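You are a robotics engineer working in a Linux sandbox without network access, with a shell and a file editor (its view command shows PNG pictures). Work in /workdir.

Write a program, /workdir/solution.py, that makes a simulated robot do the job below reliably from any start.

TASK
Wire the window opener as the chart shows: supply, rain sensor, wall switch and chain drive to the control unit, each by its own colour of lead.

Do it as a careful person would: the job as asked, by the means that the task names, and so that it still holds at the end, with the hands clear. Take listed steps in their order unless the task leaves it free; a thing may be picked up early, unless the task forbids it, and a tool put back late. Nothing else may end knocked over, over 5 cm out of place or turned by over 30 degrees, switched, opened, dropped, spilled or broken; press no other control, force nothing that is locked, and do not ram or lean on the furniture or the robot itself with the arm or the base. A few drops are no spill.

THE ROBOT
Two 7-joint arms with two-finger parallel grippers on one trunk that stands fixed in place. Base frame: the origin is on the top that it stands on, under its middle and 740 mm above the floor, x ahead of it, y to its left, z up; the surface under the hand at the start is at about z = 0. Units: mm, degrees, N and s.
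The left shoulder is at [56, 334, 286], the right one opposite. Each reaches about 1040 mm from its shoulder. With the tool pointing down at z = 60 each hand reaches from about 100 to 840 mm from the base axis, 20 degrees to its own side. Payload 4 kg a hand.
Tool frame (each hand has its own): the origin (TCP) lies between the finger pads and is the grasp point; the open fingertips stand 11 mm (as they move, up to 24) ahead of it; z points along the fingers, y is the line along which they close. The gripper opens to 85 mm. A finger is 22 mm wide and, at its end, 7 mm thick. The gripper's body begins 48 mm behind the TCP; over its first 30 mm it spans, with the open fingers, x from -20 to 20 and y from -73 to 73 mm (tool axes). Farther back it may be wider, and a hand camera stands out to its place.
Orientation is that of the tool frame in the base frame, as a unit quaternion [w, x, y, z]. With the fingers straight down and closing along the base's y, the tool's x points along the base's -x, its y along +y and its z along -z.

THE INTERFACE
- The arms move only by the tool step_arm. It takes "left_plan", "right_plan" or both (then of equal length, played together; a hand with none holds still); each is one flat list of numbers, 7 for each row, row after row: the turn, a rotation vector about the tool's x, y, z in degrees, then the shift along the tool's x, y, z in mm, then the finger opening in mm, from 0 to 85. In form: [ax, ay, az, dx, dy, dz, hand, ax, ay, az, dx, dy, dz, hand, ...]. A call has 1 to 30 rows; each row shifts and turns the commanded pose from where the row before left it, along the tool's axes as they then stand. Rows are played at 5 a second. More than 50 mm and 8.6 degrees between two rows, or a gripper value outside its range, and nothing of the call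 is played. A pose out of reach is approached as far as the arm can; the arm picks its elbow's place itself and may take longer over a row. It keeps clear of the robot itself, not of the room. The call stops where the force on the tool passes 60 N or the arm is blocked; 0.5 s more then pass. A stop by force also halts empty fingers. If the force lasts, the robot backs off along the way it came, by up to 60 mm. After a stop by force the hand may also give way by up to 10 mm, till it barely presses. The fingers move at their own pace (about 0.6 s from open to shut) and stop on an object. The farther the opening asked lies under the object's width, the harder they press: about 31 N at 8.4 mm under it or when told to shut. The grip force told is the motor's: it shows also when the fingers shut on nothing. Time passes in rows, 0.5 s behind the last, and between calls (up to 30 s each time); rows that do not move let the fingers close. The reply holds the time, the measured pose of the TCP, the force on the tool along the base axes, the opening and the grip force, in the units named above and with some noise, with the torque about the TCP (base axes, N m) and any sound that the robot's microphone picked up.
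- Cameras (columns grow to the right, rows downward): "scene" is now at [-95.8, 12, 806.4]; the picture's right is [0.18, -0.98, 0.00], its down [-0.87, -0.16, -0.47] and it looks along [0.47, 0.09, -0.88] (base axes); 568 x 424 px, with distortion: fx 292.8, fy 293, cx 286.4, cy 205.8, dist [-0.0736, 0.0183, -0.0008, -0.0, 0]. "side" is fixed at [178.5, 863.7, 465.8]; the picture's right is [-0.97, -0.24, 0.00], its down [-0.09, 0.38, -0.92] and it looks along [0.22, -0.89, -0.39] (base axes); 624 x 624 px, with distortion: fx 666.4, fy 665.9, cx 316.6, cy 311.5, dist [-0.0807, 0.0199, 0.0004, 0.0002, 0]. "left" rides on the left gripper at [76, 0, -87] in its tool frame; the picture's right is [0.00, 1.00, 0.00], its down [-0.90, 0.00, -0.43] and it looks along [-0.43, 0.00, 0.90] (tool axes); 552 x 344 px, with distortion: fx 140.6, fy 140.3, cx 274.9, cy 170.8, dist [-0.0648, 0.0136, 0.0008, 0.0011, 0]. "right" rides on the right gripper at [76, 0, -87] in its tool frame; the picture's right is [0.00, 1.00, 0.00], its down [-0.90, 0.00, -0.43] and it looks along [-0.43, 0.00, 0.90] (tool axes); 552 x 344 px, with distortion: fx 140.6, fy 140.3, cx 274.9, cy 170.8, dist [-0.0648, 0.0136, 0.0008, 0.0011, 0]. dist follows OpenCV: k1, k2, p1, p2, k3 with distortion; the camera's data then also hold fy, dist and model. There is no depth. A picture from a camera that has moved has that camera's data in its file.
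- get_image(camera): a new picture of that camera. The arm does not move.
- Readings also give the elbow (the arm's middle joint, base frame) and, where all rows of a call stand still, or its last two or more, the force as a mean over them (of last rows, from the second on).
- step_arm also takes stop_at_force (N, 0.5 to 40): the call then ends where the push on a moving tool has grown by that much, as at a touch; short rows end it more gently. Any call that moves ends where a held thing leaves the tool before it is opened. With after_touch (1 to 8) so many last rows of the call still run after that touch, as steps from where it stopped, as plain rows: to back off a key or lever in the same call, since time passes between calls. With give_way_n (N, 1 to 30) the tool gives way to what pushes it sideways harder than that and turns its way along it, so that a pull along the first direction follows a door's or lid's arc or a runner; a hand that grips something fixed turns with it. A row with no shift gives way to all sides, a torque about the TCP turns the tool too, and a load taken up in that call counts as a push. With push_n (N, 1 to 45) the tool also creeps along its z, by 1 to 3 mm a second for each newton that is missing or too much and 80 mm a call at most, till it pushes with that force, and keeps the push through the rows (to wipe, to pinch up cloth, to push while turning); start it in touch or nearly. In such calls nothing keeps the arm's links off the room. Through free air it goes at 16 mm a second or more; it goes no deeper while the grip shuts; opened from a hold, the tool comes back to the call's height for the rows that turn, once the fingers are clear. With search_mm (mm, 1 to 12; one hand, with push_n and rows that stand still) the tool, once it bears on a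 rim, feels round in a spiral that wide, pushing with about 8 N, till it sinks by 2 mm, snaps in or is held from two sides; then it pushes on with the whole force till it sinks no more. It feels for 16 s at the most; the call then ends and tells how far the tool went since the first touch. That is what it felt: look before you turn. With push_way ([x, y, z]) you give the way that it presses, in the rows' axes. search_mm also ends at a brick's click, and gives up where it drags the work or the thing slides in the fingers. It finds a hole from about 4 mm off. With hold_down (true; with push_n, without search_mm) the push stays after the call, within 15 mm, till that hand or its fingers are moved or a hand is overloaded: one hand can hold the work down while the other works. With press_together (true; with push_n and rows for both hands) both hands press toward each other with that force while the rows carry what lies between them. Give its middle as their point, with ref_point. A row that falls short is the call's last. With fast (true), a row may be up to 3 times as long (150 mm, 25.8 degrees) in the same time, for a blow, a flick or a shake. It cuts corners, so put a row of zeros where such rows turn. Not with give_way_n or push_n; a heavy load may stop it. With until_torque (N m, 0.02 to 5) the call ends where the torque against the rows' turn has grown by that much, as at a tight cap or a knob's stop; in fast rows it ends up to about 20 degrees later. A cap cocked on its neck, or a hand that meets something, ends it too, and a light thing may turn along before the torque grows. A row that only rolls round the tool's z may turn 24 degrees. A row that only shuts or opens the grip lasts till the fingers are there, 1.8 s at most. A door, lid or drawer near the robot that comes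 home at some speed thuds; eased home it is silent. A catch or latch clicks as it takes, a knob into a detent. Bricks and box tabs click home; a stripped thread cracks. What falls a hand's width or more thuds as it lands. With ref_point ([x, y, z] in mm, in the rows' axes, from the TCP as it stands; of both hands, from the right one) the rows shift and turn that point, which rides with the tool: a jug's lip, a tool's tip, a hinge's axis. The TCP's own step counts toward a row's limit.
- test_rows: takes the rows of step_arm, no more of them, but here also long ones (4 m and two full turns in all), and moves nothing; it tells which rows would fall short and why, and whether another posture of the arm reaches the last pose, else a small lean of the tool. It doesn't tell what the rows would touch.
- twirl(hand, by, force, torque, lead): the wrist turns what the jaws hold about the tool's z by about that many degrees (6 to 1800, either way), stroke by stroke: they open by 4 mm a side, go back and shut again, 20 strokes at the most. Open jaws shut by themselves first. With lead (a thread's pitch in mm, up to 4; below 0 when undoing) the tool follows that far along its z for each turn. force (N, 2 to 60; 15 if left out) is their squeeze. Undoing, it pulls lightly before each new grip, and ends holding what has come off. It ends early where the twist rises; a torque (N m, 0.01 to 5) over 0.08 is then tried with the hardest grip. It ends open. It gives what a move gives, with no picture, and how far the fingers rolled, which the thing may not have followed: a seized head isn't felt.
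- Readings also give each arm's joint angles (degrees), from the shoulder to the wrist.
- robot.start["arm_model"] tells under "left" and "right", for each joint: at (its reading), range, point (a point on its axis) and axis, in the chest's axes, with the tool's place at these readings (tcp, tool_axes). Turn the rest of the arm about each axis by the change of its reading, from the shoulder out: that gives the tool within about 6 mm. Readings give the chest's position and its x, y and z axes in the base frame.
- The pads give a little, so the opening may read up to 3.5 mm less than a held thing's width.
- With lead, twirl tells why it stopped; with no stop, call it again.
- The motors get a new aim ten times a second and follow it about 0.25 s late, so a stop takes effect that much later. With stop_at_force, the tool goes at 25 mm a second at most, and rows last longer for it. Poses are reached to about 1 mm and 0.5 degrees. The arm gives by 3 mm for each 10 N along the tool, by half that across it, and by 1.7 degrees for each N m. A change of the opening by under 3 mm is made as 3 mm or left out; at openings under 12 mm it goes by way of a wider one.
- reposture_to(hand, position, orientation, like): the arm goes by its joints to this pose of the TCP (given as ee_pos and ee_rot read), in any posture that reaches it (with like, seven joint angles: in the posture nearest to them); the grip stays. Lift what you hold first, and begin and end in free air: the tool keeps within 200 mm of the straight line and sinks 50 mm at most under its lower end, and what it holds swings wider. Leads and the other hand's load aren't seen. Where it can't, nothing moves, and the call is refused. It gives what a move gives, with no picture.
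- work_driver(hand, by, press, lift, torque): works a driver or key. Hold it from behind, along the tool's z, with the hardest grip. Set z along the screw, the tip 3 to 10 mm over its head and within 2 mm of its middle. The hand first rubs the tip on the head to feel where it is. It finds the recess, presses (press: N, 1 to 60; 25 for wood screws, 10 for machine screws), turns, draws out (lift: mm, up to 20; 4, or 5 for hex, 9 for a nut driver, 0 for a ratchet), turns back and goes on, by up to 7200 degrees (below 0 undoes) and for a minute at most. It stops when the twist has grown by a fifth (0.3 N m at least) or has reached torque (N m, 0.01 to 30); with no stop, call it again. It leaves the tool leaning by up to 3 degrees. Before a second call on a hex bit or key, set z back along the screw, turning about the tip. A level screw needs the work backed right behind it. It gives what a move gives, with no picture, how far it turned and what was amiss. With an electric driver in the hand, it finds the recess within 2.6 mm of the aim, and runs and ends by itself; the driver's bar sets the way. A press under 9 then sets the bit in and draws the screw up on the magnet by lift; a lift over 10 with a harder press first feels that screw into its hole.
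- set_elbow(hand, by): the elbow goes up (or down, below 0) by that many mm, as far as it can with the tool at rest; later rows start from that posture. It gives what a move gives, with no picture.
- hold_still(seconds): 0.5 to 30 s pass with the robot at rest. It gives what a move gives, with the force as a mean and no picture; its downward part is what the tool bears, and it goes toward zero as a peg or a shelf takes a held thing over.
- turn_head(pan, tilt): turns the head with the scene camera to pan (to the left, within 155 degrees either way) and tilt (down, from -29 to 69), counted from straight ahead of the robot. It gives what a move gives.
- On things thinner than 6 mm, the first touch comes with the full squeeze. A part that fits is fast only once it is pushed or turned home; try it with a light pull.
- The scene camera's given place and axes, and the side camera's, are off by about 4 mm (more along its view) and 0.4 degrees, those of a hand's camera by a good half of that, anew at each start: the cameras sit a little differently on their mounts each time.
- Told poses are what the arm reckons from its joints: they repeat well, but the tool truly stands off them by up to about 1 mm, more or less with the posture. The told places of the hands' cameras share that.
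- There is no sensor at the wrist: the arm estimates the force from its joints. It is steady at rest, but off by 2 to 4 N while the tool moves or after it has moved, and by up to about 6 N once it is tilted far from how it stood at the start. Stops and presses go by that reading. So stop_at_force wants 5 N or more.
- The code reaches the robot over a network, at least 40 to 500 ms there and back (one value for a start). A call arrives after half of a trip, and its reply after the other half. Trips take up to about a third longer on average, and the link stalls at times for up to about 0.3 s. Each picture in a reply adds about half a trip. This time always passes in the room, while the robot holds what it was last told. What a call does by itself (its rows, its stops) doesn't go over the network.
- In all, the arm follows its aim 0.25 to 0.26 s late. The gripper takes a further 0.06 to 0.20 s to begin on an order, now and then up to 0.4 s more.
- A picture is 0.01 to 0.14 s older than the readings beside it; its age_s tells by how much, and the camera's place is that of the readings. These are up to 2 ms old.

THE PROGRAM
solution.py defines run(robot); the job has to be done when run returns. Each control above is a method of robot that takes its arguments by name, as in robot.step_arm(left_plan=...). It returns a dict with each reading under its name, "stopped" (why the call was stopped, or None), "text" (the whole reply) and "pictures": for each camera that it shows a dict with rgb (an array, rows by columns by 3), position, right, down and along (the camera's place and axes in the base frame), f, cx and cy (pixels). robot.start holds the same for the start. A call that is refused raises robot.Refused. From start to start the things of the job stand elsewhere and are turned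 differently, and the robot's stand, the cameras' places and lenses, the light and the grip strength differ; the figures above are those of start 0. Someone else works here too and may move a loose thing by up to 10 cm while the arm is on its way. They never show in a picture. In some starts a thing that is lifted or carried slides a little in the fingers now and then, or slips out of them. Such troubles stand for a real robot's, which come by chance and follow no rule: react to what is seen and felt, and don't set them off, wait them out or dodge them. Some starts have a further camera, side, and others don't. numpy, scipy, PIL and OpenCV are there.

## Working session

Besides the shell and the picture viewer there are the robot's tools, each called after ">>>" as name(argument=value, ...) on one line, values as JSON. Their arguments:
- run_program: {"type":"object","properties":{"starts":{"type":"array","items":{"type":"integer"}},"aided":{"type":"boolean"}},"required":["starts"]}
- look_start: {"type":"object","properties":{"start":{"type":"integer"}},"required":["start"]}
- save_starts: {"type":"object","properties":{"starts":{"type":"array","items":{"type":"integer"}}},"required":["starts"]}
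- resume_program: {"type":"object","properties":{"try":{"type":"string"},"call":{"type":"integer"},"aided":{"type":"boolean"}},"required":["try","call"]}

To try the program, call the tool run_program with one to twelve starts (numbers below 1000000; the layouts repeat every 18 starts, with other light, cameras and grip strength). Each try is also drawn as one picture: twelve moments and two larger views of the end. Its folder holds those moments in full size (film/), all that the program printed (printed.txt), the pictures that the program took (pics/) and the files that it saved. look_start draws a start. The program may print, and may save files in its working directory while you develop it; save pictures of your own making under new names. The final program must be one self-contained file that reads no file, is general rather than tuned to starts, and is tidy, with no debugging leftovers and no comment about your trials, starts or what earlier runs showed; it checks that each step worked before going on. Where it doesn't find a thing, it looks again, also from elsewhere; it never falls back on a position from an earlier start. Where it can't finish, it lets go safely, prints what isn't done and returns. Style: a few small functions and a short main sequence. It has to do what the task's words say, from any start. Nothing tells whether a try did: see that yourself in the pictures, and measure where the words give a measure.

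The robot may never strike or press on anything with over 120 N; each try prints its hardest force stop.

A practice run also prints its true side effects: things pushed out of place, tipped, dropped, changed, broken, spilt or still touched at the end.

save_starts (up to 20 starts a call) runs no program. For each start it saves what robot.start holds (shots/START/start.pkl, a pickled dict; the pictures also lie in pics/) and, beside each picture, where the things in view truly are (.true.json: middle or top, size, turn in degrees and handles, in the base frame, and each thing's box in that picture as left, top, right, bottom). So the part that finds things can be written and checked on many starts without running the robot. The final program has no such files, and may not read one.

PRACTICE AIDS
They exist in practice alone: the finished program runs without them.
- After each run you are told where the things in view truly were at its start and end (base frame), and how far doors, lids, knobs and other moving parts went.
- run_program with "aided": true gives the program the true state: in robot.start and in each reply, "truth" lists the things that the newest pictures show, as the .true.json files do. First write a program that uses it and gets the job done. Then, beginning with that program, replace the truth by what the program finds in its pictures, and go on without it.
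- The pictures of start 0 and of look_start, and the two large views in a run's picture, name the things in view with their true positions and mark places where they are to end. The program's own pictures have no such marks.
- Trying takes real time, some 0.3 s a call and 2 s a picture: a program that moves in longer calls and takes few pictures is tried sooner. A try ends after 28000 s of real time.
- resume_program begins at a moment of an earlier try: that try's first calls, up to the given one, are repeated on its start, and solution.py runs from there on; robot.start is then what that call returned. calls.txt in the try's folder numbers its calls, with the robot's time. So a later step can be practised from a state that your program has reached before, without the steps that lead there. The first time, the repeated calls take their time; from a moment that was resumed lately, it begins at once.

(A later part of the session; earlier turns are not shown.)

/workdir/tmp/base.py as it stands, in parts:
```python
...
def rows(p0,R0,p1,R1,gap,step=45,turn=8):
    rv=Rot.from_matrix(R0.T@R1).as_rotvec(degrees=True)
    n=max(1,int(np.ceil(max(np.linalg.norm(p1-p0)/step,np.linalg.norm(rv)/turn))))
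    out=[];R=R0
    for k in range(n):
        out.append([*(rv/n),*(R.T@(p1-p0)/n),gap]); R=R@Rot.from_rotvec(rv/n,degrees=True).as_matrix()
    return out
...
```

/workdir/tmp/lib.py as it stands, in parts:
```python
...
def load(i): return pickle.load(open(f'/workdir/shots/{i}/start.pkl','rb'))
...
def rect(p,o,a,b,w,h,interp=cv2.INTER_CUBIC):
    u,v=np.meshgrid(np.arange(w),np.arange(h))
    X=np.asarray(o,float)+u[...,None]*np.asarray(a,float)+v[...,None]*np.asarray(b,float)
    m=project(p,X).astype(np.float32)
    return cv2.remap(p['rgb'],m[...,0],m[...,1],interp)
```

View /workdir/tmp/c.png

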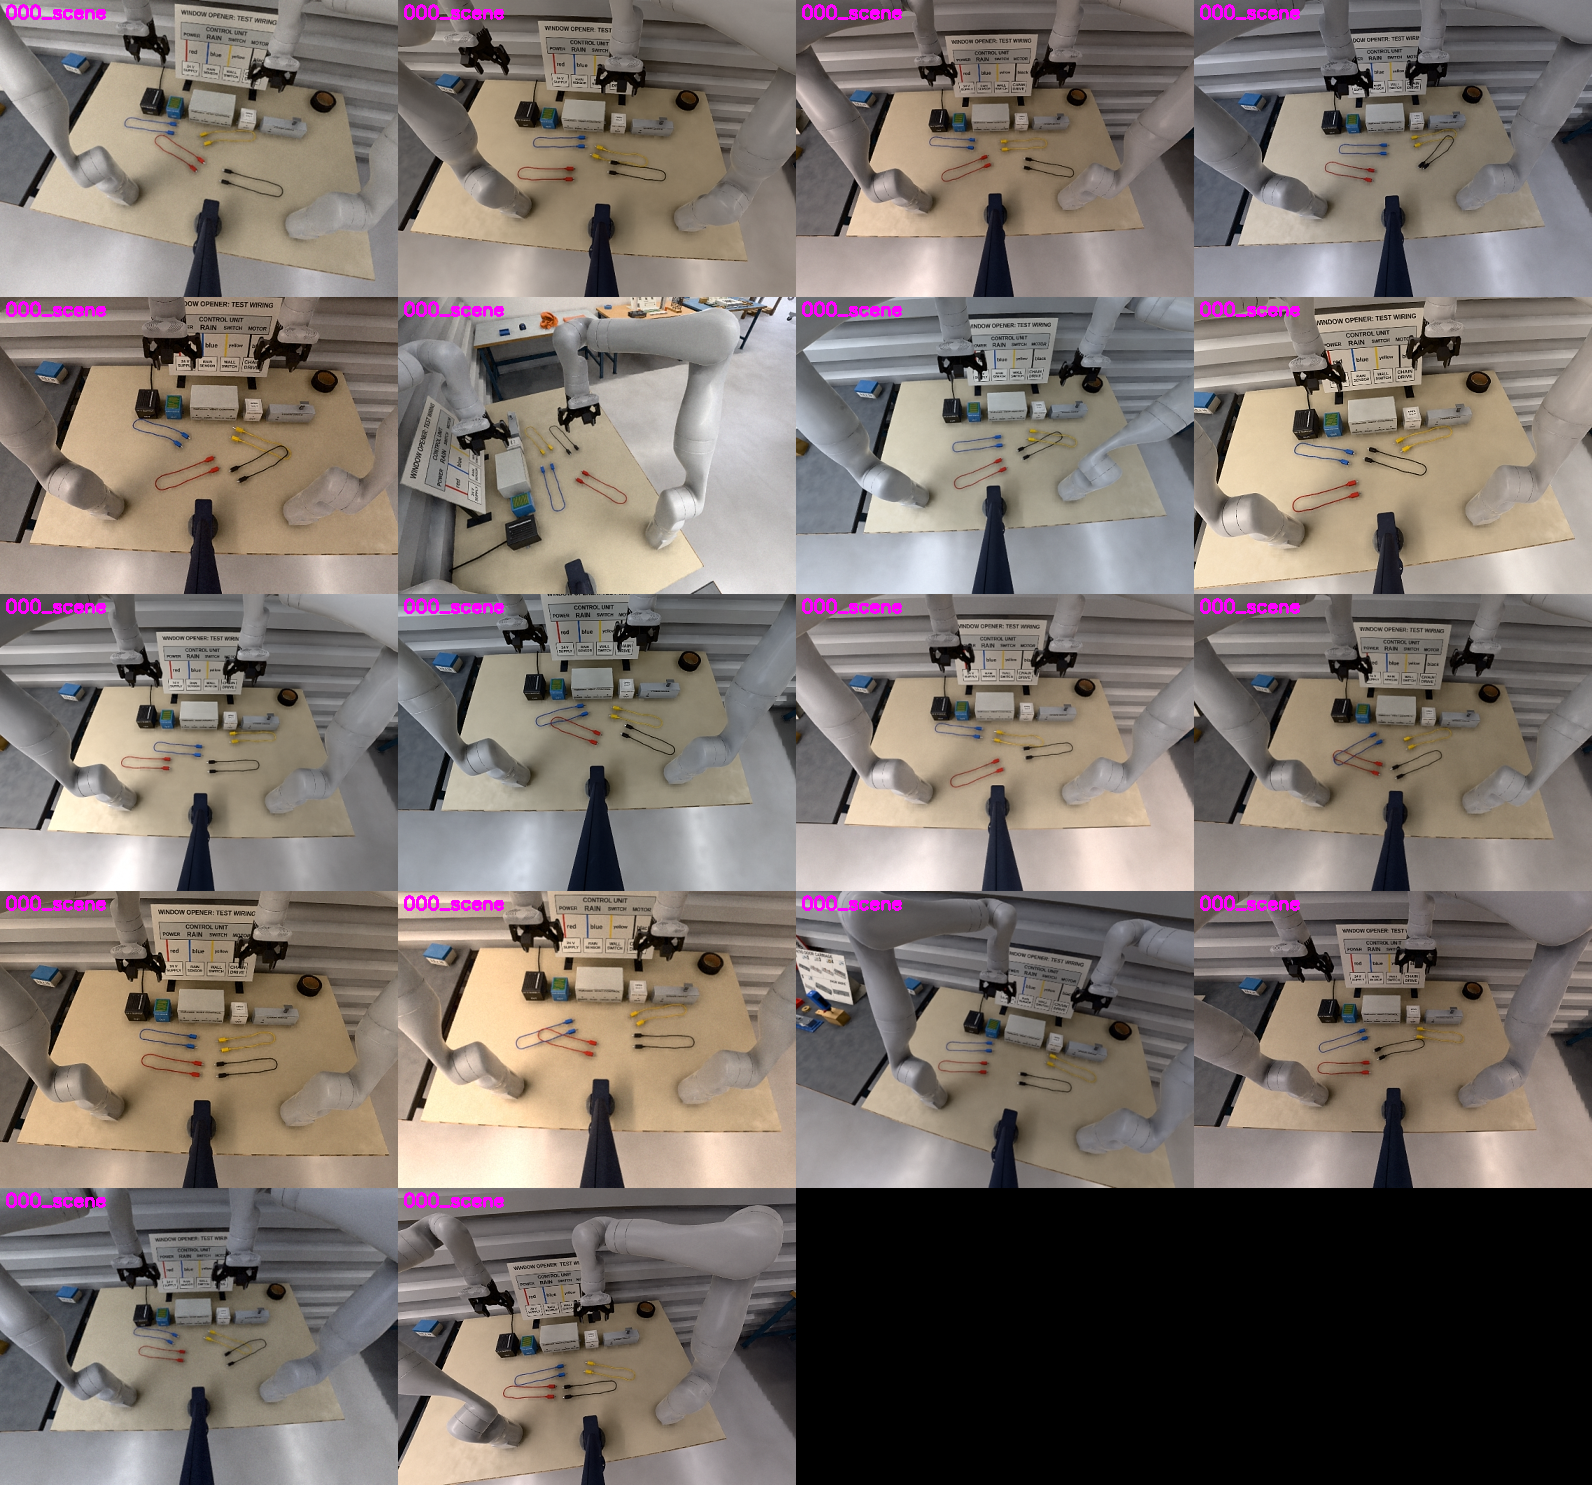

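```bash
mkdir -p /workdir/dev && cd /workdir/dev && cat > p1.py <<'E'
import cv2
import numpy as np
from scipy.optimize import least_squares
from scipy.spatial.transform import Rotation

# Lengths are in mm and angles in degrees. A place on the table is (x, y, yaw).
# The devices are screwed down in one row. The row's frame has its origin under the middle of the
# control unit's socket face, x into that face and y to the left. Boxes are (low corner, high corner).
DEVICES = {
    'supply': ((0, 245, 0), (105, 325, 73)),
    'rain sensor': ((0, 140, 0), (76, 200, 72)),
    'control unit': ((0, -96, 0), (120, 96, 92)),
    'wall switch': ((0, -198, 0), (66, -132, 72)),
    'chain drive': ((0, -418, 0), (42, -236, 69)),
}
MAST = ((-70, -55, 0), (75, 55, 700))
PLUG = ((-14, -7.5, 0), (14, 7.5, 15))


def grid(*axes):
    return np.stack(np.meshgrid(*axes, indexing='ij'), -1).reshape(-1, len(axes)).astype(float)


def filling(box, counts, inset=0.0):
    return grid(*[np.linspace(lo + inset, hi - inset, n) for lo, hi, n in zip(*box, counts)])


def placed(places, points):
    """Points given in the frame of a place (or of many places), in the base frame."""
    x, y, yaw = np.moveaxis(np.asarray(places, float)[..., None], -2, 0)
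    u, v, z = np.asarray(points, float).reshape(-1, 3).T
    c, s = np.cos(np.radians(yaw)), np.sin(np.radians(yaw))
    return np.stack([x + c * u - s * v, y + s * u + c * v, z + 0 * x], -1)


def within(place, points):
    """Points of the base frame, in the frame of a place."""
    return placed((0, 0, -place[2]), np.asarray(points, float) - (place[0], place[1], 0))


def ramp(value, low, high):
    return np.clip((value - low) / (high - low), 0, 1).astype(np.float32)


class View:
    """A picture with its camera."""

    def __init__(self, picture):
        self.picture = picture
        self.rgb = np.asarray(picture['rgb'], np.float32)

    def project(self, points, mount=np.zeros(6)):
        p = self.picture
        axes = np.stack([p['right'], p['down'], p['along']], 1)
        local = ((points - p['position']) @ axes - mount[:3]) @ Rotation.from_rotvec(mount[3:], degrees=True).as_matrix()
        depth = np.maximum(local[..., 2], 1)
        x, y = np.clip(local[..., 0] / depth, -4, 4), np.clip(local[..., 1] / depth, -4, 4)
        k1, k2, p1, p2, k3 = p['dist']
        r = x * x + y * y
        gain = 1 + r * (k1 + r * (k2 + r * k3))
        return np.stack([p['cx'] + p['f'] * (x * gain + 2 * p1 * x * y + p2 * (r + 2 * x * x)),
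                         p['cy'] + p['fy'] * (y * gain + 2 * p2 * x * y + p1 * (r + 2 * y * y))], -1)

    def sample(self, image, points):
        pixels = self.project(points).astype(np.float32)
        return cv2.remap(image, pixels, None, cv2.INTER_LINEAR)

    def cover(self, corners, margin=1):
        mask = np.zeros(self.rgb.shape[:2], np.uint8)
        hull = cv2.convexHull(np.rint(self.project(corners)).astype(np.int32))
        cv2.fillConvexPoly(mask, hull, 1)
        cv2.polylines(mask, [hull], True, 1, 2 * margin)
        return mask > 0

    def relative(self, table_points):
        seen = self.sample(self.rgb, table_points[None])[0]
        seen = seen[seen.sum(1) >= max(1, np.median(seen.sum(1)))]
        return self.rgb / np.median(seen, 0)


def score(view, parts, places):
    return np.concatenate([sum(weight * view.sample(image, placed(chunk, points)).mean(1) for image, points, weight in parts)
                           for chunk in np.array_split(places, 1 + len(places) // 20000)])


def refine(view, parts, place, step):
    steps = grid(*[range(-2, 3)] * 3) * step
    for scale in (1, 1, .5, .25, .12):
        places = place + steps * scale
        scores = score(view, parts, places)
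        place = places[scores.argmax()]
    return place, scores.max()


def find_row(view):
    r, g, b = np.moveaxis(view.relative(grid(range(150, 500, 10), range(-250, 250, 10), [0])), -1, 0)
    bright = np.maximum(np.maximum(r, g), b) + .02
    dark = 1 - ramp(bright, .3, .6)
    blue = ramp((np.maximum(g, b) - r) / bright, .25, .5) * (1 - dark)
    table = (1 - ramp(np.abs(b - r) / bright, .06, .18)) * (1 - dark)
    grey = (1 - table) * (1 - dark) * (1 - blue)
    supply, sensor, *others = [filling(box, (3, 3, 2), 4) for box in DEVICES.values()]
    parts = [(dark, supply, 1), (blue, sensor, 1), (grey, np.vstack(others), 1),
             (table, grid([-12, -60], range(-400, 330, 45), [0]), 1)]
    places = grid(range(250, 800, 25), range(-350, 350, 25), range(-120, 121, 8))
    starts = places[np.argsort(-score(view, parts, places))[:8]]
    return max((refine(view, parts, start, (8, 8, 2)) for start in starts), key=lambda found: found[1])
E
cat > t1.py <<'E'
import sys,time; sys.path.insert(0,'/workdir/tmp')
from lib import load
from p1 import *
import pickle
np.set_printoptions(precision=1,suppress=True)
tiles=[];rows={}
for i in list(range(36))+[41,59]:
    s=load(i); v=View(s['pictures']['scene']); t=time.time()
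    row,sc=find_row(v); rows[i]=row
    print(i,row,round(float(sc),2),round(time.time()-t,1))
    im=cv2.resize(s['pictures']['scene']['rgb'][...,::-1].copy(),None,fx=2,fy=2,interpolation=cv2.INTER_CUBIC)
    for b in DEVICES.values():
        h=cv2.convexHull(np.rint(v.project(placed(row,filling(b,(2,2,2))))*2+.5).astype(np.int32)); cv2.polylines(im,[h],True,(255,0,255),1)
    c=v.project(placed(row,[0,-40,30]))[0]*2
    tiles.append(cv2.getRectSubPix(im,(520,200) if i%18!=5 else (520,400),tuple(c)))
pickle.dump(rows,open('rows.pkl','wb'))
a=[t for t in tiles if t.shape[0]==200][:18]; b=[t for t in tiles if t.shape[0]==400][:3]
cv2.imwrite('/workdir/tmp/c.png',np.vstack([np.hstack(a[k:k+3]) for k in range(0,15,3)]+[np.hstack(b)]))
E
python3 t1.py
```

```text
0 [448.   71.   -0.2] 3.22 0.4
1 [436.  125.   -1.5] 3.36 0.3
2 [444.   18.   -1.5] 3.24 0.2
3 [447.   15.    0.2] 3.27 0.2
4 [458.  -36.    2.5] 3.13 0.2
5 [540.   94.   89.8] 3.47 0.2
6 [445.  -81.    0.5] 3.39 0.2
7 [440.  18.  -1.] 3.16 0.2
8 [441.   27.   -2.3] 3.19 0.3
9 [445.   15.   -0.5] 3.35 0.2
10 [445.9  16.   -0.3] 3.34 0.3
11 [437.   18.   -0.2] 3.29 0.2
12 [440.  12.  -2.] 3.32 0.2
13 [452.   20.   -0.7] 3.25 0.2
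14 [444.  21.   0.] 3.3 0.2
15 [444.   72.   -1.2] 3.42 0.2
16 [444.  22.   0.] 3.23 0.3
17 [451.1 116.   -0.7] 3.44 0.3
18 [443.   63.   -1.5] 3.21 0.3
19 [426.  121.   -1.3] 3.19 0.2
20 [426.9  17.   -1.3] 3.31 0.2
21 [439.   14.   -0.5] 3.22 0.3
22 [443.  -34.    0.5] 3.33 0.3
23 [542.   95.   89.2] 3.36 0.2
24 [442.  -76.   -0.3] 3.27 0.3
25 [447.   18.   -0.3] 3.31 0.3
26 [446.   19.    0.3] 3.2 0.2
27 [438.    6.   -0.5] 3.19 0.3
28 [443.  12.   0.] 3.39 0.3
29 [444.  20.   0.] 3.31 0.2
30 [442.    7.    0.8] 3.23 0.2
31 [445.   31.   -0.8] 3.42 0.3
32 [444.   17.   -0.5] 3.32 0.3
33 [439.   65.   -0.7] 3.42 0.2
34 [446.   11.    0.5] 3.25 0.3
35 [448.  118.   -0.3] 3.4 0.3
41 [540.   98.   89.5] 3.42 0.3
59 [537.  101.   89.3] 3.35 0.3
```

View /workdir/tmp/c.png

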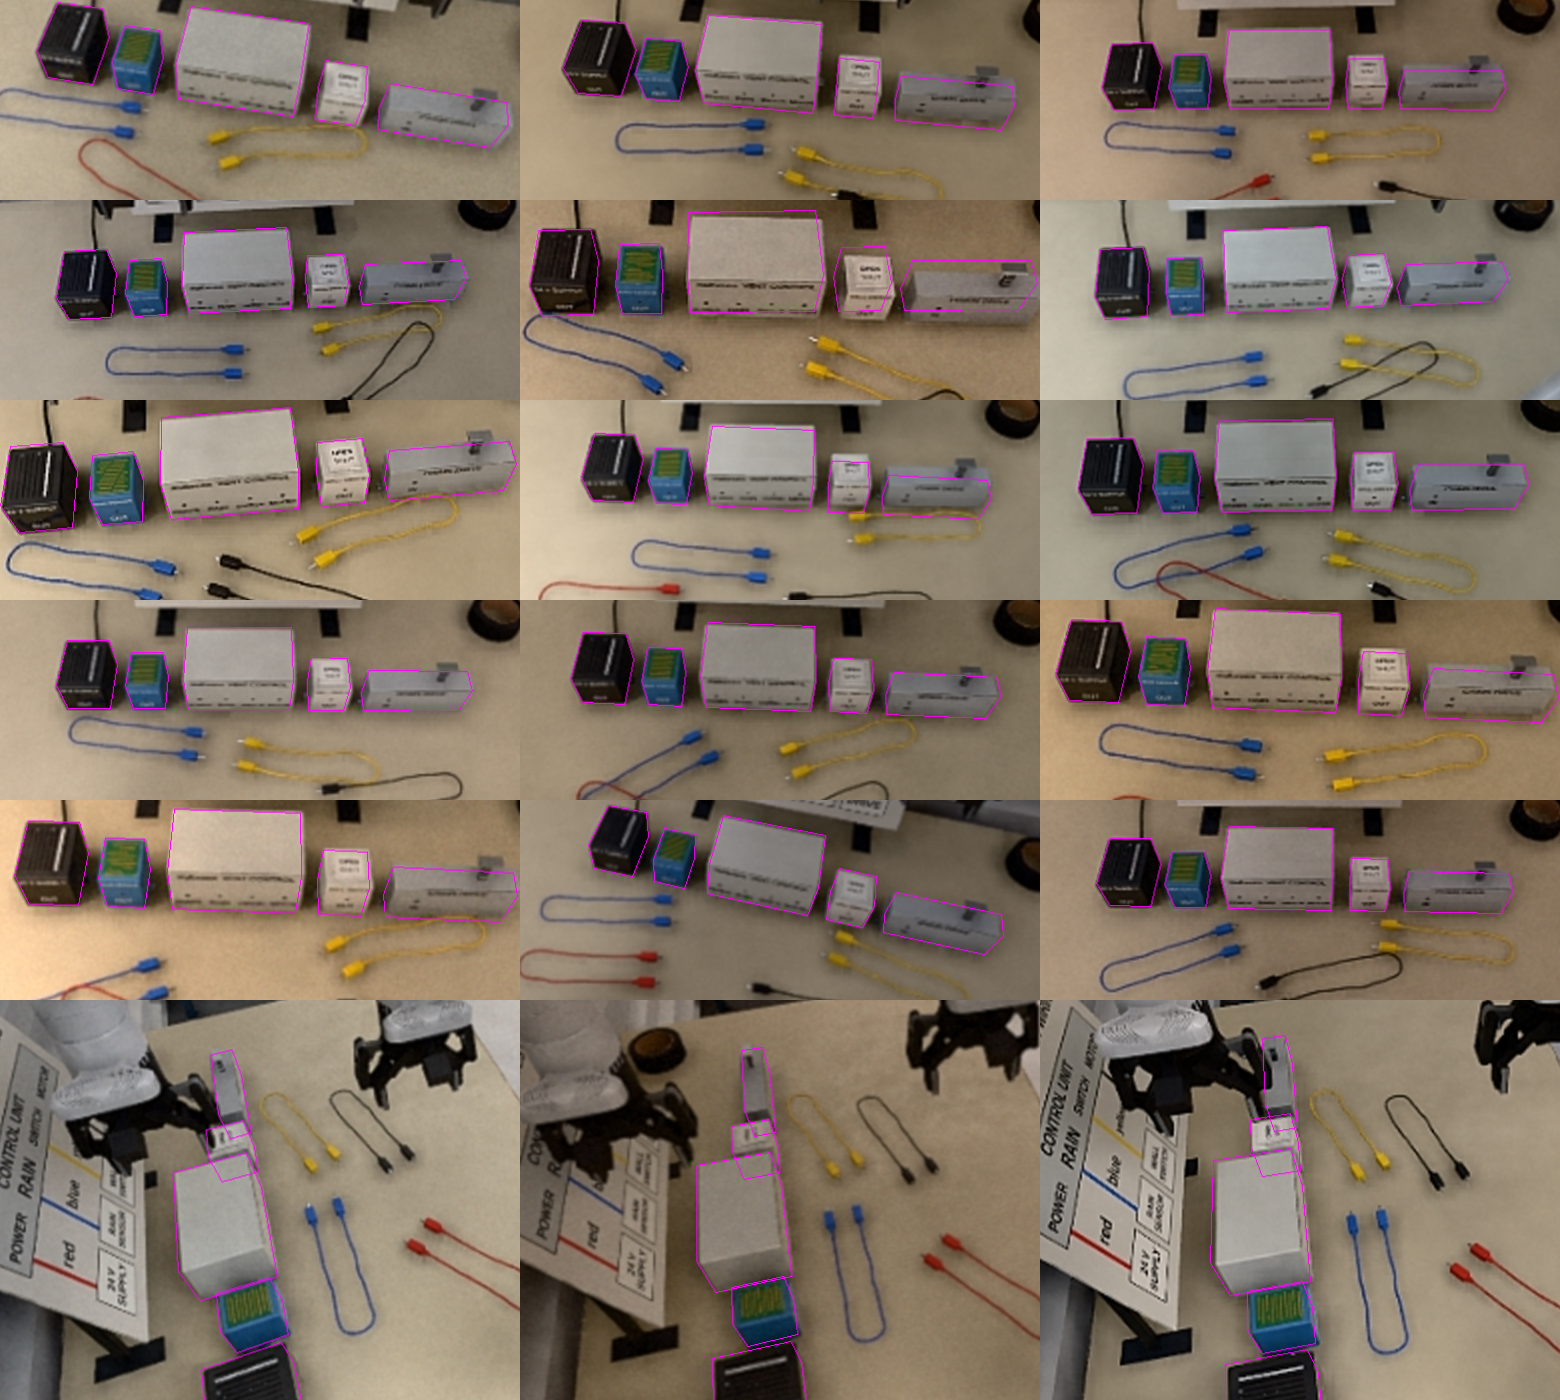

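```bash
cd /workdir/dev && cat > p2.py <<'E'
from p1 import *
def corners(box): return filling(box,(2,2,2))
def colour_map(view, row, colour, hidden):
    r, g, b = np.moveaxis(view.relative(placed(row, grid(range(-300, -20, 10), range(-300, 300, 10), [0]))), -1, 0)
    bright = np.maximum(np.maximum(r, g), b) + .02
    if colour == 'black':
        ground = cv2.morphologyEx(bright, cv2.MORPH_CLOSE, np.ones((31, 31)))
        image = ramp(1 - bright / np.minimum(ground, 1), .25, .75)
    else:
        lead = {'red': r - np.maximum(g, b), 'blue': b - np.maximum(r, g), 'yellow': np.minimum(r, g) - b}[colour]
        image = ramp(lead / np.maximum(bright, .4), .1, .55)
    for points in hidden:
        image[view.cover(points)] = 0
    return cv2.GaussianBlur(image, (0, 0), .6)

def find_plugs(view, row, colour, hidden, spots):
    image = colour_map(view, row, colour, hidden)
    parts = [(image, filling(PLUG, (6, 4, 3), 1.5), 1),
             (image, grid(range(-30, -14, 3), [0], [7]), .4),
             (image, grid([21, 25], [-4, 0, 4], [7]), -.3),
             (image, np.vstack([grid([-10, 0, 10], [-17, 17], [7]), grid([-26], [-11, 11], [7])]), -.5)]
    spots = spots[view.sample(image, spots[:, None] + grid([-4, 4], [-4, 4], [7])).mean(1) > .3]
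    places = (spots[:, None] + grid([0], [0], range(0, 360, 20))).reshape(-1, 3)
    found = []
    while len(places) and len(found) < 3:
        place, quality = refine(view, parts, places[score(view, parts, places).argmax()], (2, 2, 6))
        found.append((place, quality))
        places = places[np.linalg.norm(places[:, :2] - place[:2], axis=1) > 18]
    return found
E
cat > t2.py <<'E'
import sys,time,json; sys.path.insert(0,'/workdir/tmp')
from lib import load
from p2 import *
import pickle
np.set_printoptions(precision=1,suppress=True,linewidth=200)
rows=pickle.load(open('rows.pkl','rb'))
for i in list(range(36))+[41,59]:
    s=load(i); v=View(s['pictures']['scene']); t=time.time(); row=rows[i]
    T=json.load(open(f'/workdir/shots/{i}/pics/000_scene.true.json'))['things']
    hidden=[placed(row,corners(b)) for b in DEVICES.values()]+[corners(((-70,-55,0),(75,55,200)))]
    out=''
    for c in ('red','blue','yellow','black'):
        f=find_plugs(v,row,c,hidden,placed(row,grid(range(-380,-5,4),range(-440,440,4),[0])))
        tp=[np.array(x['centre'][:2]) for x in T if x['name']==c+' plug']
        ends=[np.array(q[:2]) for x in T if x['name']==c+' lead' for q in x['corners'] if q[2]>6]
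        out+=' | '+c[:3]
        for k,(p,q) in enumerate(f):
            tt=min(tp,key=lambda a:np.linalg.norm(a-p[:2])); d=np.linalg.norm(tt-p[:2])
            e=min(ends,key=lambda a:abs(np.linalg.norm(a-tt)-24)) if ends else tt
            a=(p[2]-np.degrees(np.arctan2(*(tt-e)[::-1]))+180)%360-180
            out+=f' {q:.2f}'+(f'/{d:2.0f}/{a:4.0f}' if k<2 else '')+('!' if k<2 and (d>15 or abs(a)>25) else '')
    print(f'{i:2}',out,round(time.time()-t,1))
E
python3 t2.py
```

```text
 0  | red 1.15/ 5/   0 1.16/ 6/  -1 1.00 | blu 1.05/ 9/   0 1.03/ 9/  -0 0.94 | yel 1.15/ 5/   0 1.16/ 5/  -2 1.02 | bla 1.15/ 3/   2 1.12/ 3/  -1 0.96 0.3
 1  | red 1.27/ 7/  -1 1.24/ 6/   2 1.07 | blu 1.10/ 8/   0 1.09/ 8/   3 0.97 | yel 1.21/ 5/  -5 1.20/ 6/  -2 1.06 | bla 1.22/ 5/   2 1.22/ 6/   2 1.03 0.4
 2  | red 1.18/10/   2 1.19/ 9/   0 1.00 | blu 1.04/ 9/   1 1.05/10/   1 0.95 | yel 1.16/10/  -7 1.11/ 9/   1 1.01 | bla 1.16/ 8/  -1 1.15/ 7/   1 0.98 0.3
 3  | red 1.23/ 2/  -2 1.20/ 2/  -0 1.05 | blu 1.09/ 2/   4 1.08/ 2/   3 0.94 | yel 1.15/ 5/   3 1.18/ 4/   0 1.06 | bla 1.14/ 7/ -34! 1.11/ 4/  77! 1.06 0.4
 4  | red 1.27/ 7/   2 1.28/ 7/   1 1.07 | blu 1.16/ 7/   2 1.14/ 7/  -1 1.01 | yel 1.23/ 8/  -4 1.24/ 8/  -1 1.08 | bla 1.23/ 6/  -0 1.22/ 5/  -1 0.99 0.4
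 5  | red 1.17/ 8/  -2 1.15/ 8/  -0 1.05 | blu 1.00/ 7/   2 0.99/ 8/   2 0.92 | yel 1.06/ 6/  -3 1.02/ 5/  -4 1.00 | bla 1.04/159/ -24! 1.02/210/ -12! 1.02 0.8
 6  | red 1.18/ 2/   1 1.16/ 3/   3 1.01 | blu 1.02/ 5/   4 1.00/ 4/  -1 0.90 | yel 1.14/ 3/  -6 1.10/ 3/  -1 0.94 | bla 1.11/ 2/   1 1.08/ 3/  -0 0.95 0.2
 7  | red 1.26/ 2/   1 1.26/ 2/  -1 1.03 | blu 1.13/ 4/  -3 1.10/ 4/  -3 0.99 | yel 1.24/ 1/  -3 1.22/ 2/   1 1.07 | bla 1.21/ 2/  -2 1.22/ 2/  -0 1.04 0.2
 8  | red 1.14/10/  -2 1.14/10/  -2 0.99 | blu 1.03/11/   3 0.99/12/   1 0.91 | yel 1.14/12/   1 0.98/ 8/  10 1.02 | bla 1.16/11/   4 1.13/10/  -1 0.97 0.2
 9  | red 1.22/ 4/  -1 1.22/ 4/  -1 1.04 | blu 1.11/ 5/   4 1.13/ 4/   1 0.94 | yel 1.20/ 4/  -6 1.17/ 2/  -1 1.05 | bla 1.20/ 4/  -0 1.18/ 4/  -0 0.99 0.3
10  | red 1.16/ 3/   2 1.14/ 3/  -1 1.02 | blu 1.00/ 2/  -3 1.00/ 2/   1 0.89 | yel 1.10/ 2/  -2 1.09/ 2/  -0 0.99 | bla 1.10/ 2/   2 1.07/ 2/  -1 0.94 0.2
11  | red 1.22/ 5/  -3 1.21/ 5/   2 1.03 | blu 1.08/ 6/  -1 1.06/ 5/   3 0.96 | yel 1.18/ 5/  -4 1.16/ 5/  -0 1.05 | bla 1.12/ 6/   0 1.11/ 6/  -1 0.94 0.2
12  | red 1.26/ 5/  -2 1.26/ 5/   0 1.03 | blu 1.13/ 5/   1 1.13/ 5/   0 0.97 | yel 1.26/ 5/  -4 1.24/ 4/  -1 1.06 | bla 1.21/ 3/  -1 1.22/ 3/   1 1.01 0.3
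13  | red 1.20/ 9/  -1 1.19/ 9/   2 1.01 | blu 1.04/10/   1 1.03/11/   1 0.94 | yel 1.22/ 9/   2 1.19/12/   0 1.08 | bla 1.15/10/   2 1.16/ 9/   2 0.98 0.2
14  | red 1.18/ 8/   0 1.10/ 7/  -1 0.97 | blu 1.00/ 9/  -1 1.00/ 9/   1 0.90 | yel 1.10/ 8/   1 1.07/10/  -3 0.99 | bla 1.08/ 9/  -0 1.09/ 8/   2 0.93 0.2
15  | red 1.25/ 7/  -1 1.24/ 7/  -1 1.04 | blu 1.10/ 9/  -0 1.06/ 8/  -1 0.96 | yel 1.12/ 4/   5 1.10/ 6/  -3 1.01 | bla 1.17/ 7/  -1 1.15/ 7/   0 0.98 0.3
16  | red 1.14/ 4/   2 1.13/ 5/   1 0.97 | blu 0.97/ 6/  -1 0.95/ 7/  -3 0.90 | yel 1.08/ 2/  -3 1.04/ 2/   0 0.94 | bla 1.08/ 4/  -1 1.06/ 4/   0 0.91 0.2
17  | red 1.26/ 7/   3 1.24/ 7/  -3 1.05 | blu 1.09/ 7/  -1 1.07/ 8/   2 0.96 | yel 1.21/ 7/  -1 1.16/ 7/  -2 1.06 | bla 1.19/ 6/  -3 1.17/ 7/  -4 1.05 0.5
18  | red 1.16/ 5/  -3 1.14/ 6/   0 1.01 | blu 1.06/ 9/   3 1.01/ 7/  -1 0.92 | yel 1.15/ 7/  -2 1.15/ 9/  -3 1.03 | bla 1.15/ 5/   2 1.14/ 5/   1 0.95 0.3
19  | red 1.22/ 9/   3 1.19/ 9/   2 1.03 | blu 1.05/10/   4 1.03/11/   0 0.94 | yel 1.20/ 9/  -4 1.16/10/  -0 1.07 | bla 1.18/11/   2 1.16/10/   1 0.99 0.3
20  | red 1.27/ 6/   0 1.24/ 6/   1 1.03 | blu 1.13/ 7/   1 1.11/ 8/   1 0.97 | yel 1.25/ 5/  -2 1.25/ 7/  -3 1.06 | bla 1.25/ 5/  -2 1.23/ 6/   2 1.01 0.3
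21  | red 1.25/ 3/  -2 1.23/ 3/  -1 1.06 | blu 1.13/ 4/  -0 1.13/ 3/  -2 0.96 | yel 1.22/ 3/  -3 1.19/ 4/  -3 1.07 | bla 1.14/ 7/ -33! 1.11/ 3/  72! 0.86 0.4
22  | red 1.20/ 3/   2 1.18/ 2/   1 1.04 | blu 1.02/ 2/   0 1.02/ 2/  -0 0.92 | yel 1.12/ 3/  -4 1.13/ 2/   1 0.99 | bla 1.14/ 2/   0 1.12/ 1/  -2 0.98 0.3
23  | red 1.16/ 7/  -3 1.16/ 6/  -0 1.05 | blu 1.07/ 8/   2 0.99/ 9/   1 0.98 | yel 1.08/ 7/  -2 1.04/ 4/  -4 1.01 | bla 1.04/228/ -23! 0.99/303/  -9! 0.97 0.5
24  | red 1.17/ 7/  -1 1.18/ 7/   1 1.01 | blu 1.05/ 9/   1 1.04/ 9/   1 0.93 | yel 1.09/ 8/  -0 1.09/ 8/  -5 1.00 | bla 1.09/ 9/   0 1.09/ 9/   0 0.95 0.3
25  | red 1.26/ 4/  -1 1.25/ 3/   0 1.06 | blu 1.11/ 5/  -3 1.10/ 5/  -3 0.99 | yel 1.21/ 5/  -2 1.19/ 4/   2 1.08 | bla 1.20/ 5/  -1 1.21/ 5/  -1 1.06 0.3
26  | red 1.20/ 4/  -0 1.19/ 4/   0 1.02 | blu 1.13/ 6/   1 1.08/ 6/  -2 0.95 | yel 1.22/ 4/  -3 1.21/ 3/  -4 1.09 | bla 1.22/ 4/   1 1.20/ 4/   2 0.97 0.3
27  | red 1.18/ 6/  -2 1.20/ 6/   2 1.03 | blu 1.09/ 7/   2 1.06/ 6/   1 0.94 | yel 1.17/10/  -4 1.12/ 9/  -1 1.01 | bla 1.17/ 7/  -3 1.14/ 7/  -0 1.01 0.2
28  | red 1.22/ 4/   0 1.21/ 5/   1 1.01 | blu 1.09/ 2/   1 1.07/ 3/  -0 0.90 | yel 1.17/ 5/  -3 1.14/ 4/  -1 1.04 | bla 1.18/ 3/  -0 1.15/ 2/   2 1.01 0.2
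29  | red 1.18/ 6/   1 1.13/ 5/  -4 1.01 | blu 1.06/ 5/  -0 1.04/ 5/   4 0.96 | yel 1.13/ 4/  -2 1.11/ 5/  -2 1.02 | bla 1.13/ 5/   0 1.11/ 6/  -0 0.95 0.2
30  | red 1.28/ 7/  -2 1.26/ 7/   3 1.04 | blu 1.14/ 6/   2 1.12/ 5/  -0 0.98 | yel 1.28/ 8/  -4 1.25/ 7/  -0 1.11 | bla 1.22/ 7/   2 1.22/ 7/  -2 0.98 0.3
31  | red 1.27/15/  -1! 1.26/15/   2 1.03 | blu 1.18/16/   1! 1.17/16/   1! 1.03 | yel 1.25/16/  -1! 1.25/16/   0! 1.10 | bla 1.24/15/   0 1.23/16/   2! 1.03 0.4
32  | red 1.22/ 1/  -1 1.20/ 1/  -1 1.02 | blu 1.10/ 2/   0 1.11/ 2/  -1 0.97 | yel 1.22/ 2/  -2 1.14/ 4/  -7 1.05 | bla 1.25/ 0/   1 1.24/ 1/   2 0.99 0.3
33  | red 1.26/ 1/  -3 1.28/ 1/   0 1.07 | blu 1.13/ 1/   1 1.12/ 1/   1 0.97 | yel 1.21/ 2/  -2 1.20/ 2/   6 1.06 | bla 1.20/ 1/   2 1.20/ 2/   2 0.99 0.3
34  | red 1.17/ 5/   0 1.12/ 5/  -2 0.99 | blu 0.98/ 4/  -2 0.99/ 4/  -2 0.92 | yel 1.12/ 6/  -0 1.09/ 6/   2 1.00 | bla 1.10/ 5/   0 1.11/ 4/   2 0.96 0.2
35  | red 1.17/ 2/  -1 1.15/ 1/   1 1.02 | blu 1.00/ 4/   3 0.97/ 2/  -1 0.87 | yel 1.17/ 3/  -1 1.18/ 3/  -3 1.04 | bla 1.19/ 2/  -3 1.19/ 3/  -2 1.01 0.2
41  | red 1.23/ 5/  -3 1.25/ 4/  -2 1.10 | blu 1.08/ 5/   2 1.08/ 4/   2 0.99 | yel 1.19/ 3/  -2 1.18/ 3/   1 1.09 | bla 1.16/ 4/   1 1.08/236/ -35! 1.15 0.3
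59  | red 1.22/ 6/  -2 1.21/ 6/  -3 1.08 | blu 1.06/ 7/  -0 1.04/ 6/  -1 0.97 | yel 1.15/ 5/   0 1.13/ 5/  -6 1.06 | bla 1.13/ 5/  -2 1.14/ 5/  -4 1.06 0.2
```

```bash
cd /workdir/dev && python3 - <<'E'
import sys,json; sys.path.insert(0,'/workdir/tmp')
from lib import *
import os
T=json.load(open('/workdir/shots/3/pics/000_scene.true.json'))['things']
print([t for t in T if 'black' in t['name']])
c=np.mean([t['centre'] for t in T if t['name']=='black plug'],0)
tiles=[]
for i in (3,21):
    s=load(i)
    for k,p in s['pictures'].items():
        tiles.append(rect(p,c+[70,70,0],[0,-.4,0],[-.4,0,0],350,350))
while len(tiles)%4: tiles.append(tiles[0]*0)
cv2.imwrite('/workdir/tmp/c.png',np.vstack([np.hstack(tiles[k:k+4]) for k in range(0,len(tiles),4)])[...,::-1])
E
python3 - <<'E'
import json,numpy as np,pickle
rows=pickle.load(open('/workdir/dev/rows.pkl','rb'))
for i in range(18):
    T=json.load(open(f'/workdir/shots/{i}/pics/000_scene.true.json'))['things']
    out=''
    for c in ('blue','yellow','red','black'):
        ends=[np.array(q[:2]) for x in T if x['name']==c+' lead' for q in x['corners'] if q[2]>6]
        for x in T:
            if x['name']==c+' plug':
                tt=np.array(x['centre'][:2]); e=min(ends,key=lambda a:abs(np.linalg.norm(a-tt)-24)); a=np.degrees(np.arctan2(*(tt-e)[::-1]))
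                u,v=(tt[0]-440,tt[1]-rows[i][1]+3) if i!=5 else (tt[1]-90,553-tt[0])
                out+=f' ({u:4.0f},{v:4.0f},{a-(90 if i==5 else 0):4.0f})'
        out+=' |'
    print(f'{i:2}',out)
E
```

```text
[{'name': 'black lead', 'centre': [316.0, -259.0, 4.0], 'corners': [[251.0, -166.0, 8.0], [241.0, -189.0, 8.0], [365.0, -337.0, 5.0], [392.0, -313.0, 7.0]], 'top_z': 8.0, 'box': [329, 193, 371, 233]}, {'name': 'black plug', 'centre': [228.0, -171.0, 8.0], 'size': [15.0, 15.0, 50.0], 'yaw': 1.0, 'tilt': 90, 'foot_top_z': [0.0, 15.0], 'box': [326, 233, 338, 242]}, {'name': 'black plug', 'centre': [236.0, -149.0, 8.0], 'size': [15.0, 15.0, 50.0], 'yaw': 45.0, 'tilt': 90, 'foot_top_z': [0.0, 15.0], 'box': [320, 230, 330, 241]}]
 0  ( -81, 160, -90) ( -33, 161, -90) | (-106,  -8, 122) ( -65,  17, 122) | (-230,  27,-119) (-189,   3,-121) | (-264,-109,  83) (-217,-114,  85) |
 1  ( -89,  -9, -88) ( -41,  -6, -85) | (-135, -76,  74) ( -89, -91,  72) | (-252,  26, -88) (-204,  29, -88) | (-208,-157,  82) (-161,-161,  85) |
 2  (-104, 104, -97) ( -56,  99, -97) | (-119, -68,  95) ( -71, -64,  95) | (-205,  18, -68) (-161,  36, -69) | (-224,-174,  77) (-177,-186,  75) |
 3  (-132,  18, -95) ( -84,  14, -95) | ( -96,-153, 111) ( -49,-142, 102) | (-264,  93,-103) (-218,  80,-105) | (-212,-183,-168) (-204,-161, 131) |
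 4  (-123, 146,-126) ( -84, 119,-127) | ( -91, -84,  69) ( -48,-103,  69) | (-230,  -1, -67) (-185,  18, -67) | (-265,-106, 117) (-224, -76, 118) |
 5  (-118,  20, -90) ( -70,  21, -90) | (-138, -98,-251) ( -93, -82,-252) | (-256, 119, -54) (-217, 148, -52) | (-265, -49,-255) (-219, -36,-252) |
 6  (-147,  45, -85) ( -99,  49, -85) | (-122,-112,  81) ( -73,-125,  81) | (-271,  38, -67) (-227,  56, -69) | (-215, -77, 114) (-172, -56, 113) |
 7  (-129, 125,-113) ( -85, 105,-113) | ( -98,-121, 117) ( -54,-101, 114) | (-267,  92, -77) (-220, 101, -80) | (-130,  32,  67) ( -86,  13,  67) |
 8  (-157,  -8, -97) (-109, -14, -95) | ( -77,-194,  99) ( -29,-186,  99) | (-229, 143, -90) (-181, 142, -90) | (-241, -79,  93) (-193, -75,  92) |
 9  ( -86,  40, -72) ( -42,  62, -83) | (-104, -95,  77) ( -57,-108,  74) | (-233,   1,-113) (-187, -15,-117) | (-202,-143,  63) (-159,-165,  63) |
10  ( -99,  88, -97) ( -52,  81, -99) | (-120,  -9,  76) ( -74, -21,  76) | (-274, -24, -67) (-230,  -6, -69) | (-211,-163, 100) (-163,-155,  98) |
11  (-107,  75, -58) ( -68, 109, -58) | (-130, -78, 116) ( -87, -57, 119) | (-268,  80,-108) (-222,  69,-100) | (-279, -29, 118) (-236,  -8, 117) |
12  (-121,  43, -99) ( -74,  35, -99) | (-135, -96, 104) ( -88, -85, 104) | (-244,  20, -98) (-197,  12,-100) | (-244, -85,  98) (-197, -77, 100) |
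13  (-149, 104, -67) (-103, 121, -71) | (-103,-174, 121) ( -62,-149, 121) | (-244,  30,-102) (-198,  19,-105) | (-209,-164,  90) (-161,-163,  90) |
14  ( -84, 153, -77) ( -38, 164, -79) | ( -79,-160,  78) ( -32,-169,  78) | (-207, 148, -77) (-160, 159, -77) | (-215, -45,  95) (-167, -42,  92) |
15  ( -94,  77, -69) ( -49,  94, -69) | ( -85,-197,  83) ( -37,-202,  83) | (-273,  60, -88) (-225,  61, -88) | (-198, -13, 117) (-156,  10, 118) |
16  (-106, 122,-119) ( -64,  99,-120) | ( -93, -80,  69) ( -51,-103,  64) | (-211,  67,-100) (-164,  58,-100) | (-238,-185, 111) (-184,-174, 122) |
17  (-138,   2, -83) ( -91,   7, -85) | (-140,-126,  74) ( -94,-141,  72) | (-240,  57, -97) (-192,  52, -95) | (-251, -23,  93) (-203, -22,  93) |
```

View /workdir/tmp/c.png

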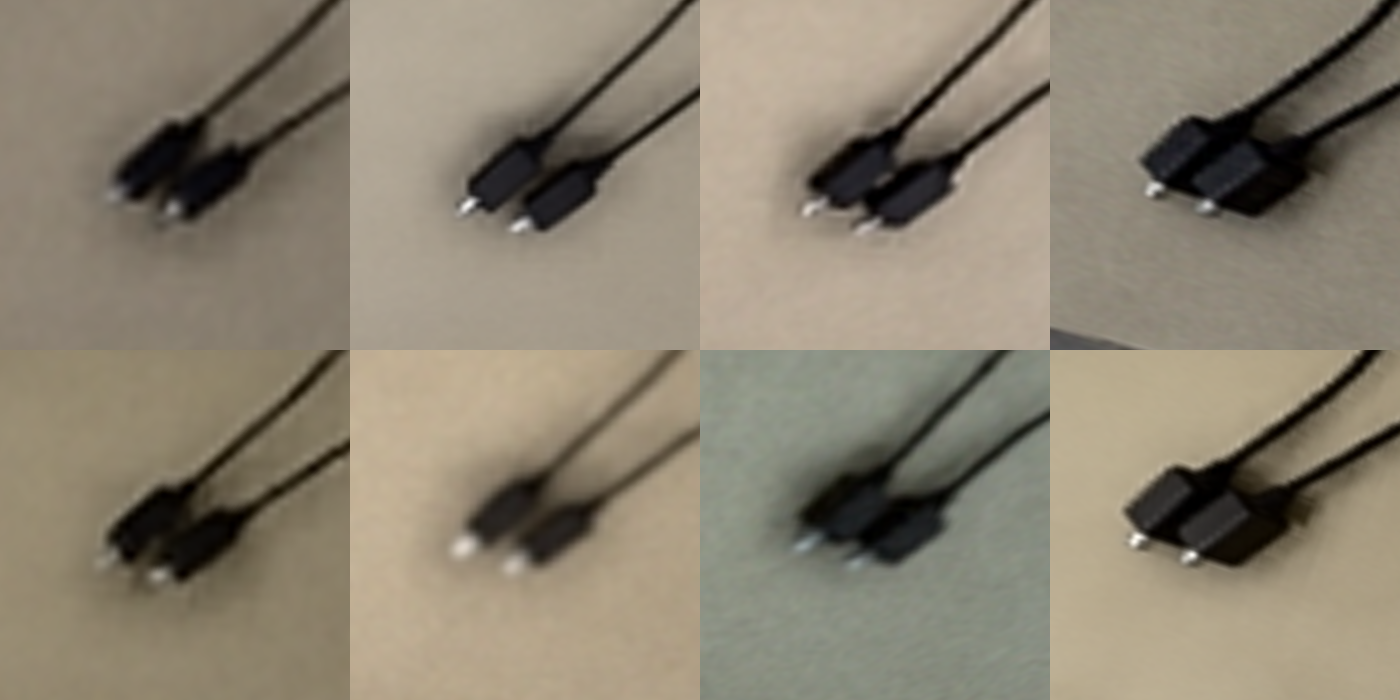

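```bash
cd /workdir/dev && python3 - <<'E'
s=open('p1.py').read()
i=s.index('def find_row')
s=s[:i]+'''def find_row(view):
    r, g, b = np.moveaxis(view.relative(grid(range(150, 500, 10), range(-250, 250, 10), [0])), -1, 0)
    bright = np.maximum(np.maximum(r, g), b) + .02
    dark = 1 - ramp(bright, .3, .6)
    blue = ramp((np.maximum(g, b) - r) / bright, .25, .5) * (1 - dark)
    table = (1 - ramp(np.abs(b - r) / bright, .06, .18)) * (1 - dark)
    grey = (1 - table) * (1 - dark) * (1 - blue)
    supply, sensor, *others = [filling(box, (3, 3, 2), 4) for box in DEVICES.values()]
    parts = [(dark, supply, 1), (blue, sensor, 1), (grey, np.vstack(others), 1),
             (table, grid([-12, -60], range(-400, 330, 45), [0]), 1)]
    places = grid(range(250, 800, 25), range(-350, 350, 25), range(-120, 121, 8))
    starts = places[np.argsort(-score(view, parts, places))[:8]]
    row, quality = max((refine(view, parts, start, (8, 8, 2)) for start in starts), key=lambda found: found[1])
    smooth = cv2.GaussianBlur(np.log(view.rgb + 20), (0, 0), 1)
    edges = np.sqrt(np.hypot(*np.gradient(smooth, axis=(0, 1))).mean(-1))
    rims = []
    for (u0, v0, _), (u1, v1, top) in DEVICES.values():
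        rims += [grid([u0, u1], np.arange(v0, v1, 8), [top]), grid(np.arange(u0, u1, 8), [v0, v1], [top])]
    return refine(view, parts + [(edges, np.vstack(rims), W)], row, (4, 4, .8))[0], quality
W=10
'''
open('p1.py','w').write(s)
E
cat > t3.py <<'E'
import sys,time,json; sys.path.insert(0,'/workdir/tmp')
from lib import load
import p1
from p2 import *
import pickle
np.set_printoptions(precision=1,suppress=True,linewidth=200)
rows=pickle.load(open('rows.pkl','rb'))
for i in sorted(list(range(36))+[41,59],key=lambda i:i%18):
    s=load(i); v=View(s['pictures']['scene']); row=rows[i]
    T=json.load(open(f'/workdir/shots/{i}/pics/000_scene.true.json'))['things']
    hidden=[placed(row,corners(b)) for b in DEVICES.values()]+[corners(((-70,-55,0),(75,55,200)))]
    off=[]
    for c in ('blue','yellow'):
        f=find_plugs(v,row,c,hidden,placed(row,grid(range(-380,-5,4),range(-440,440,4),[0])))
        tp=[np.array(x['centre'][:2]) for x in T if x['name']==c+' plug']
        for p,q in f[:2]: off.append(min(tp,key=lambda a:np.linalg.norm(a-p[:2]))-p[:2])
    off=np.r_[np.mean(off,0),0]
    out=[]
    for p1.W in (5,20,100): out.append(find_row(v)[0]+off)
    print(i,row+off,*out)
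E
python3 t3.py
```

```text
0 [444.   65.3  -0.2] [442.5  65.3  -0.4] [441.   64.8  -0.4] [440.5  64.8  -0.3]
18 [436.   65.9  -1.5] [440.5  64.5  -0.5] [439.5  64.5  -0.6] [439.5  64.5  -0.4]
1 [436.9 118.2  -1.5] [441.4 117.2  -0.1] [440.9 116.7  -0.1] [440.9 116.7  -0.1]
19 [433.7 114.6  -1.3] [437.7 114.6  -0.5] [437.7 114.1  -0.3] [437.2 114.1  -0.1]
2 [434.9  17.1  -1.5] [435.4  16.7  -1.5] [439.4  16.1  -0.5] [439.4  15.7  -0.2]
20 [433.3  15.6  -1.3] [434.3  15.6  -1. ] [437.3  15.6   0. ] [437.3  15.6   0.1]
3 [444.2  16.6   0.2] [442.2  16.6  -0.1] [441.7  16.2  -0.1] [440.7  16.2  -0.2]
21 [442.3  14.2  -0.5] [439.3  14.2  -1. ] [438.9  14.2  -0.4] [438.3  14.2  -0.3]
4 [451.4 -33.2   2.5] [441.4 -33.2  -0.5] [439.9 -33.6  -0.1] [439.4 -33.7  -0.1]
22 [442.1 -33.4   0.5] [440.6 -33.9   0.2] [439.6 -33.9   0. ] [439.6 -34.4   0. ]
5 [533.5  93.4  89.8] [532.   92.4  90.3] [530.5  91.8  90.3] [530.   90.9  90.1]
23 [535.   94.9  89.2] [534.   93.9  89.2] [531.4  92.9  89.5] [530.5  92.4  89.5]
41 [539.1  94.8  89.5] [533.1  92.8  90. ] [533.1  91.8  90. ] [532.1  87.3  88.8]
59 [535.6  95.8  89.3] [533.1  93.8  89.7] [531.6  93.3  89.6] [531.1  92.8  89.5]
6 [442.2 -82.3   0.5] [441.2 -82.8   0.3] [440.7 -82.8   0.1] [440.7 -83.3  -0. ]
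24 [443.  -84.4  -0.3] [441.  -84.4  -0.6] [439.5 -84.9  -0.7] [439.  -84.9  -0.6]
7 [440.4  15.3  -1. ] [439.4  15.3  -0.9] [438.9  15.3  -0.7] [438.4  14.8  -0.4]
25 [442.9  15.6  -0.3] [441.4  16.1  -0.6] [440.4  15.6  -0.5] [439.9  15.6  -0.4]
8 [433.2  19.7  -2.3] [433.2  19.7  -2.3] [442.7  17.2   0.1] [442.2  17.2   0.1]
26 [444.1  15.    0.3] [441.1  15.   -0.1] [439.6  15.5  -0.1] [438.6  15.5  -0.2]
9 [441.4  14.6  -0.5] [440.4  14.6  -0.7] [437.9  14.6  -0.1] [437.9  14.6  -0.1]
27 [441.4  13.3  -0.5] [438.9  13.8  -0.9] [438.4  13.8  -0.7] [437.8  13.8  -0.6]
10 [444.4  16.9  -0.3] [442.4  16.9  -0.4] [441.9  16.4  -0.3] [441.4  16.4  -0.2]
28 [440.6  14.3   0. ] [439.1  14.3  -0.2] [438.6  14.3  -0.2] [438.1  14.3  -0.1]
11 [439.8  13.7  -0.2] [438.8  14.2  -0.3] [438.2  14.7  -0.3] [437.8  15.2  -0.2]
29 [442.9  15.5   0. ] [439.4  15.5  -0.5] [439.4  15.5  -0.5] [438.9  15.   -0.4]
12 [435.8  13.6  -2. ] [439.2  13.6  -1.1] [438.8  13.6  -0.9] [437.8  13.6  -0.7]
30 [439.5  13.2   0.8] [438.   14.2   0.5] [437.   14.7   0.3] [437.   14.7   0.3]
13 [441.8  18.3  -0.7] [442.3  17.9  -0.4] [442.3  17.3  -0. ] [442.3  17.3   0.1]
31 [439.9  15.8  -0.8] [438.9  16.3  -0.6] [438.4  16.3  -0.3] [437.9  15.8  -0.1]
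14 [440.9  12.5   0. ] [439.4  13.5  -0.2] [438.9  14.   -0.3] [438.5  14.5  -0.3]
32 [442.5  17.4  -0.5] [440.5  16.9  -0.5] [439.5  16.4  -0.3] [439.   16.4  -0.3]
15 [441.1  66.   -1.2] [442.1  65.5  -0.5] [441.6  65.   -0.4] [441.6  65.   -0.4]
33 [440.1  65.1  -0.7] [440.1  65.1  -0.4] [439.1  65.1  -0.2] [438.6  65.1  -0.1]
16 [443.8  17.4   0. ] [443.2  17.4   0. ] [442.8  17.4   0. ] [442.3  17.4   0.1]
34 [442.1  14.1   0.5] [440.6  15.1   0.1] [440.1  15.6   0.1] [439.6  15.6   0.1]
17 [443.8 117.2  -0.7] [443.3 116.7  -0.8] [442.8 116.6  -0.7] [442.2 116.6  -0.8]
35 [445.3 117.5  -0.3] [442.8 117.   -0.5] [441.8 116.5  -0.3] [441.3 116.5  -0.3]
```

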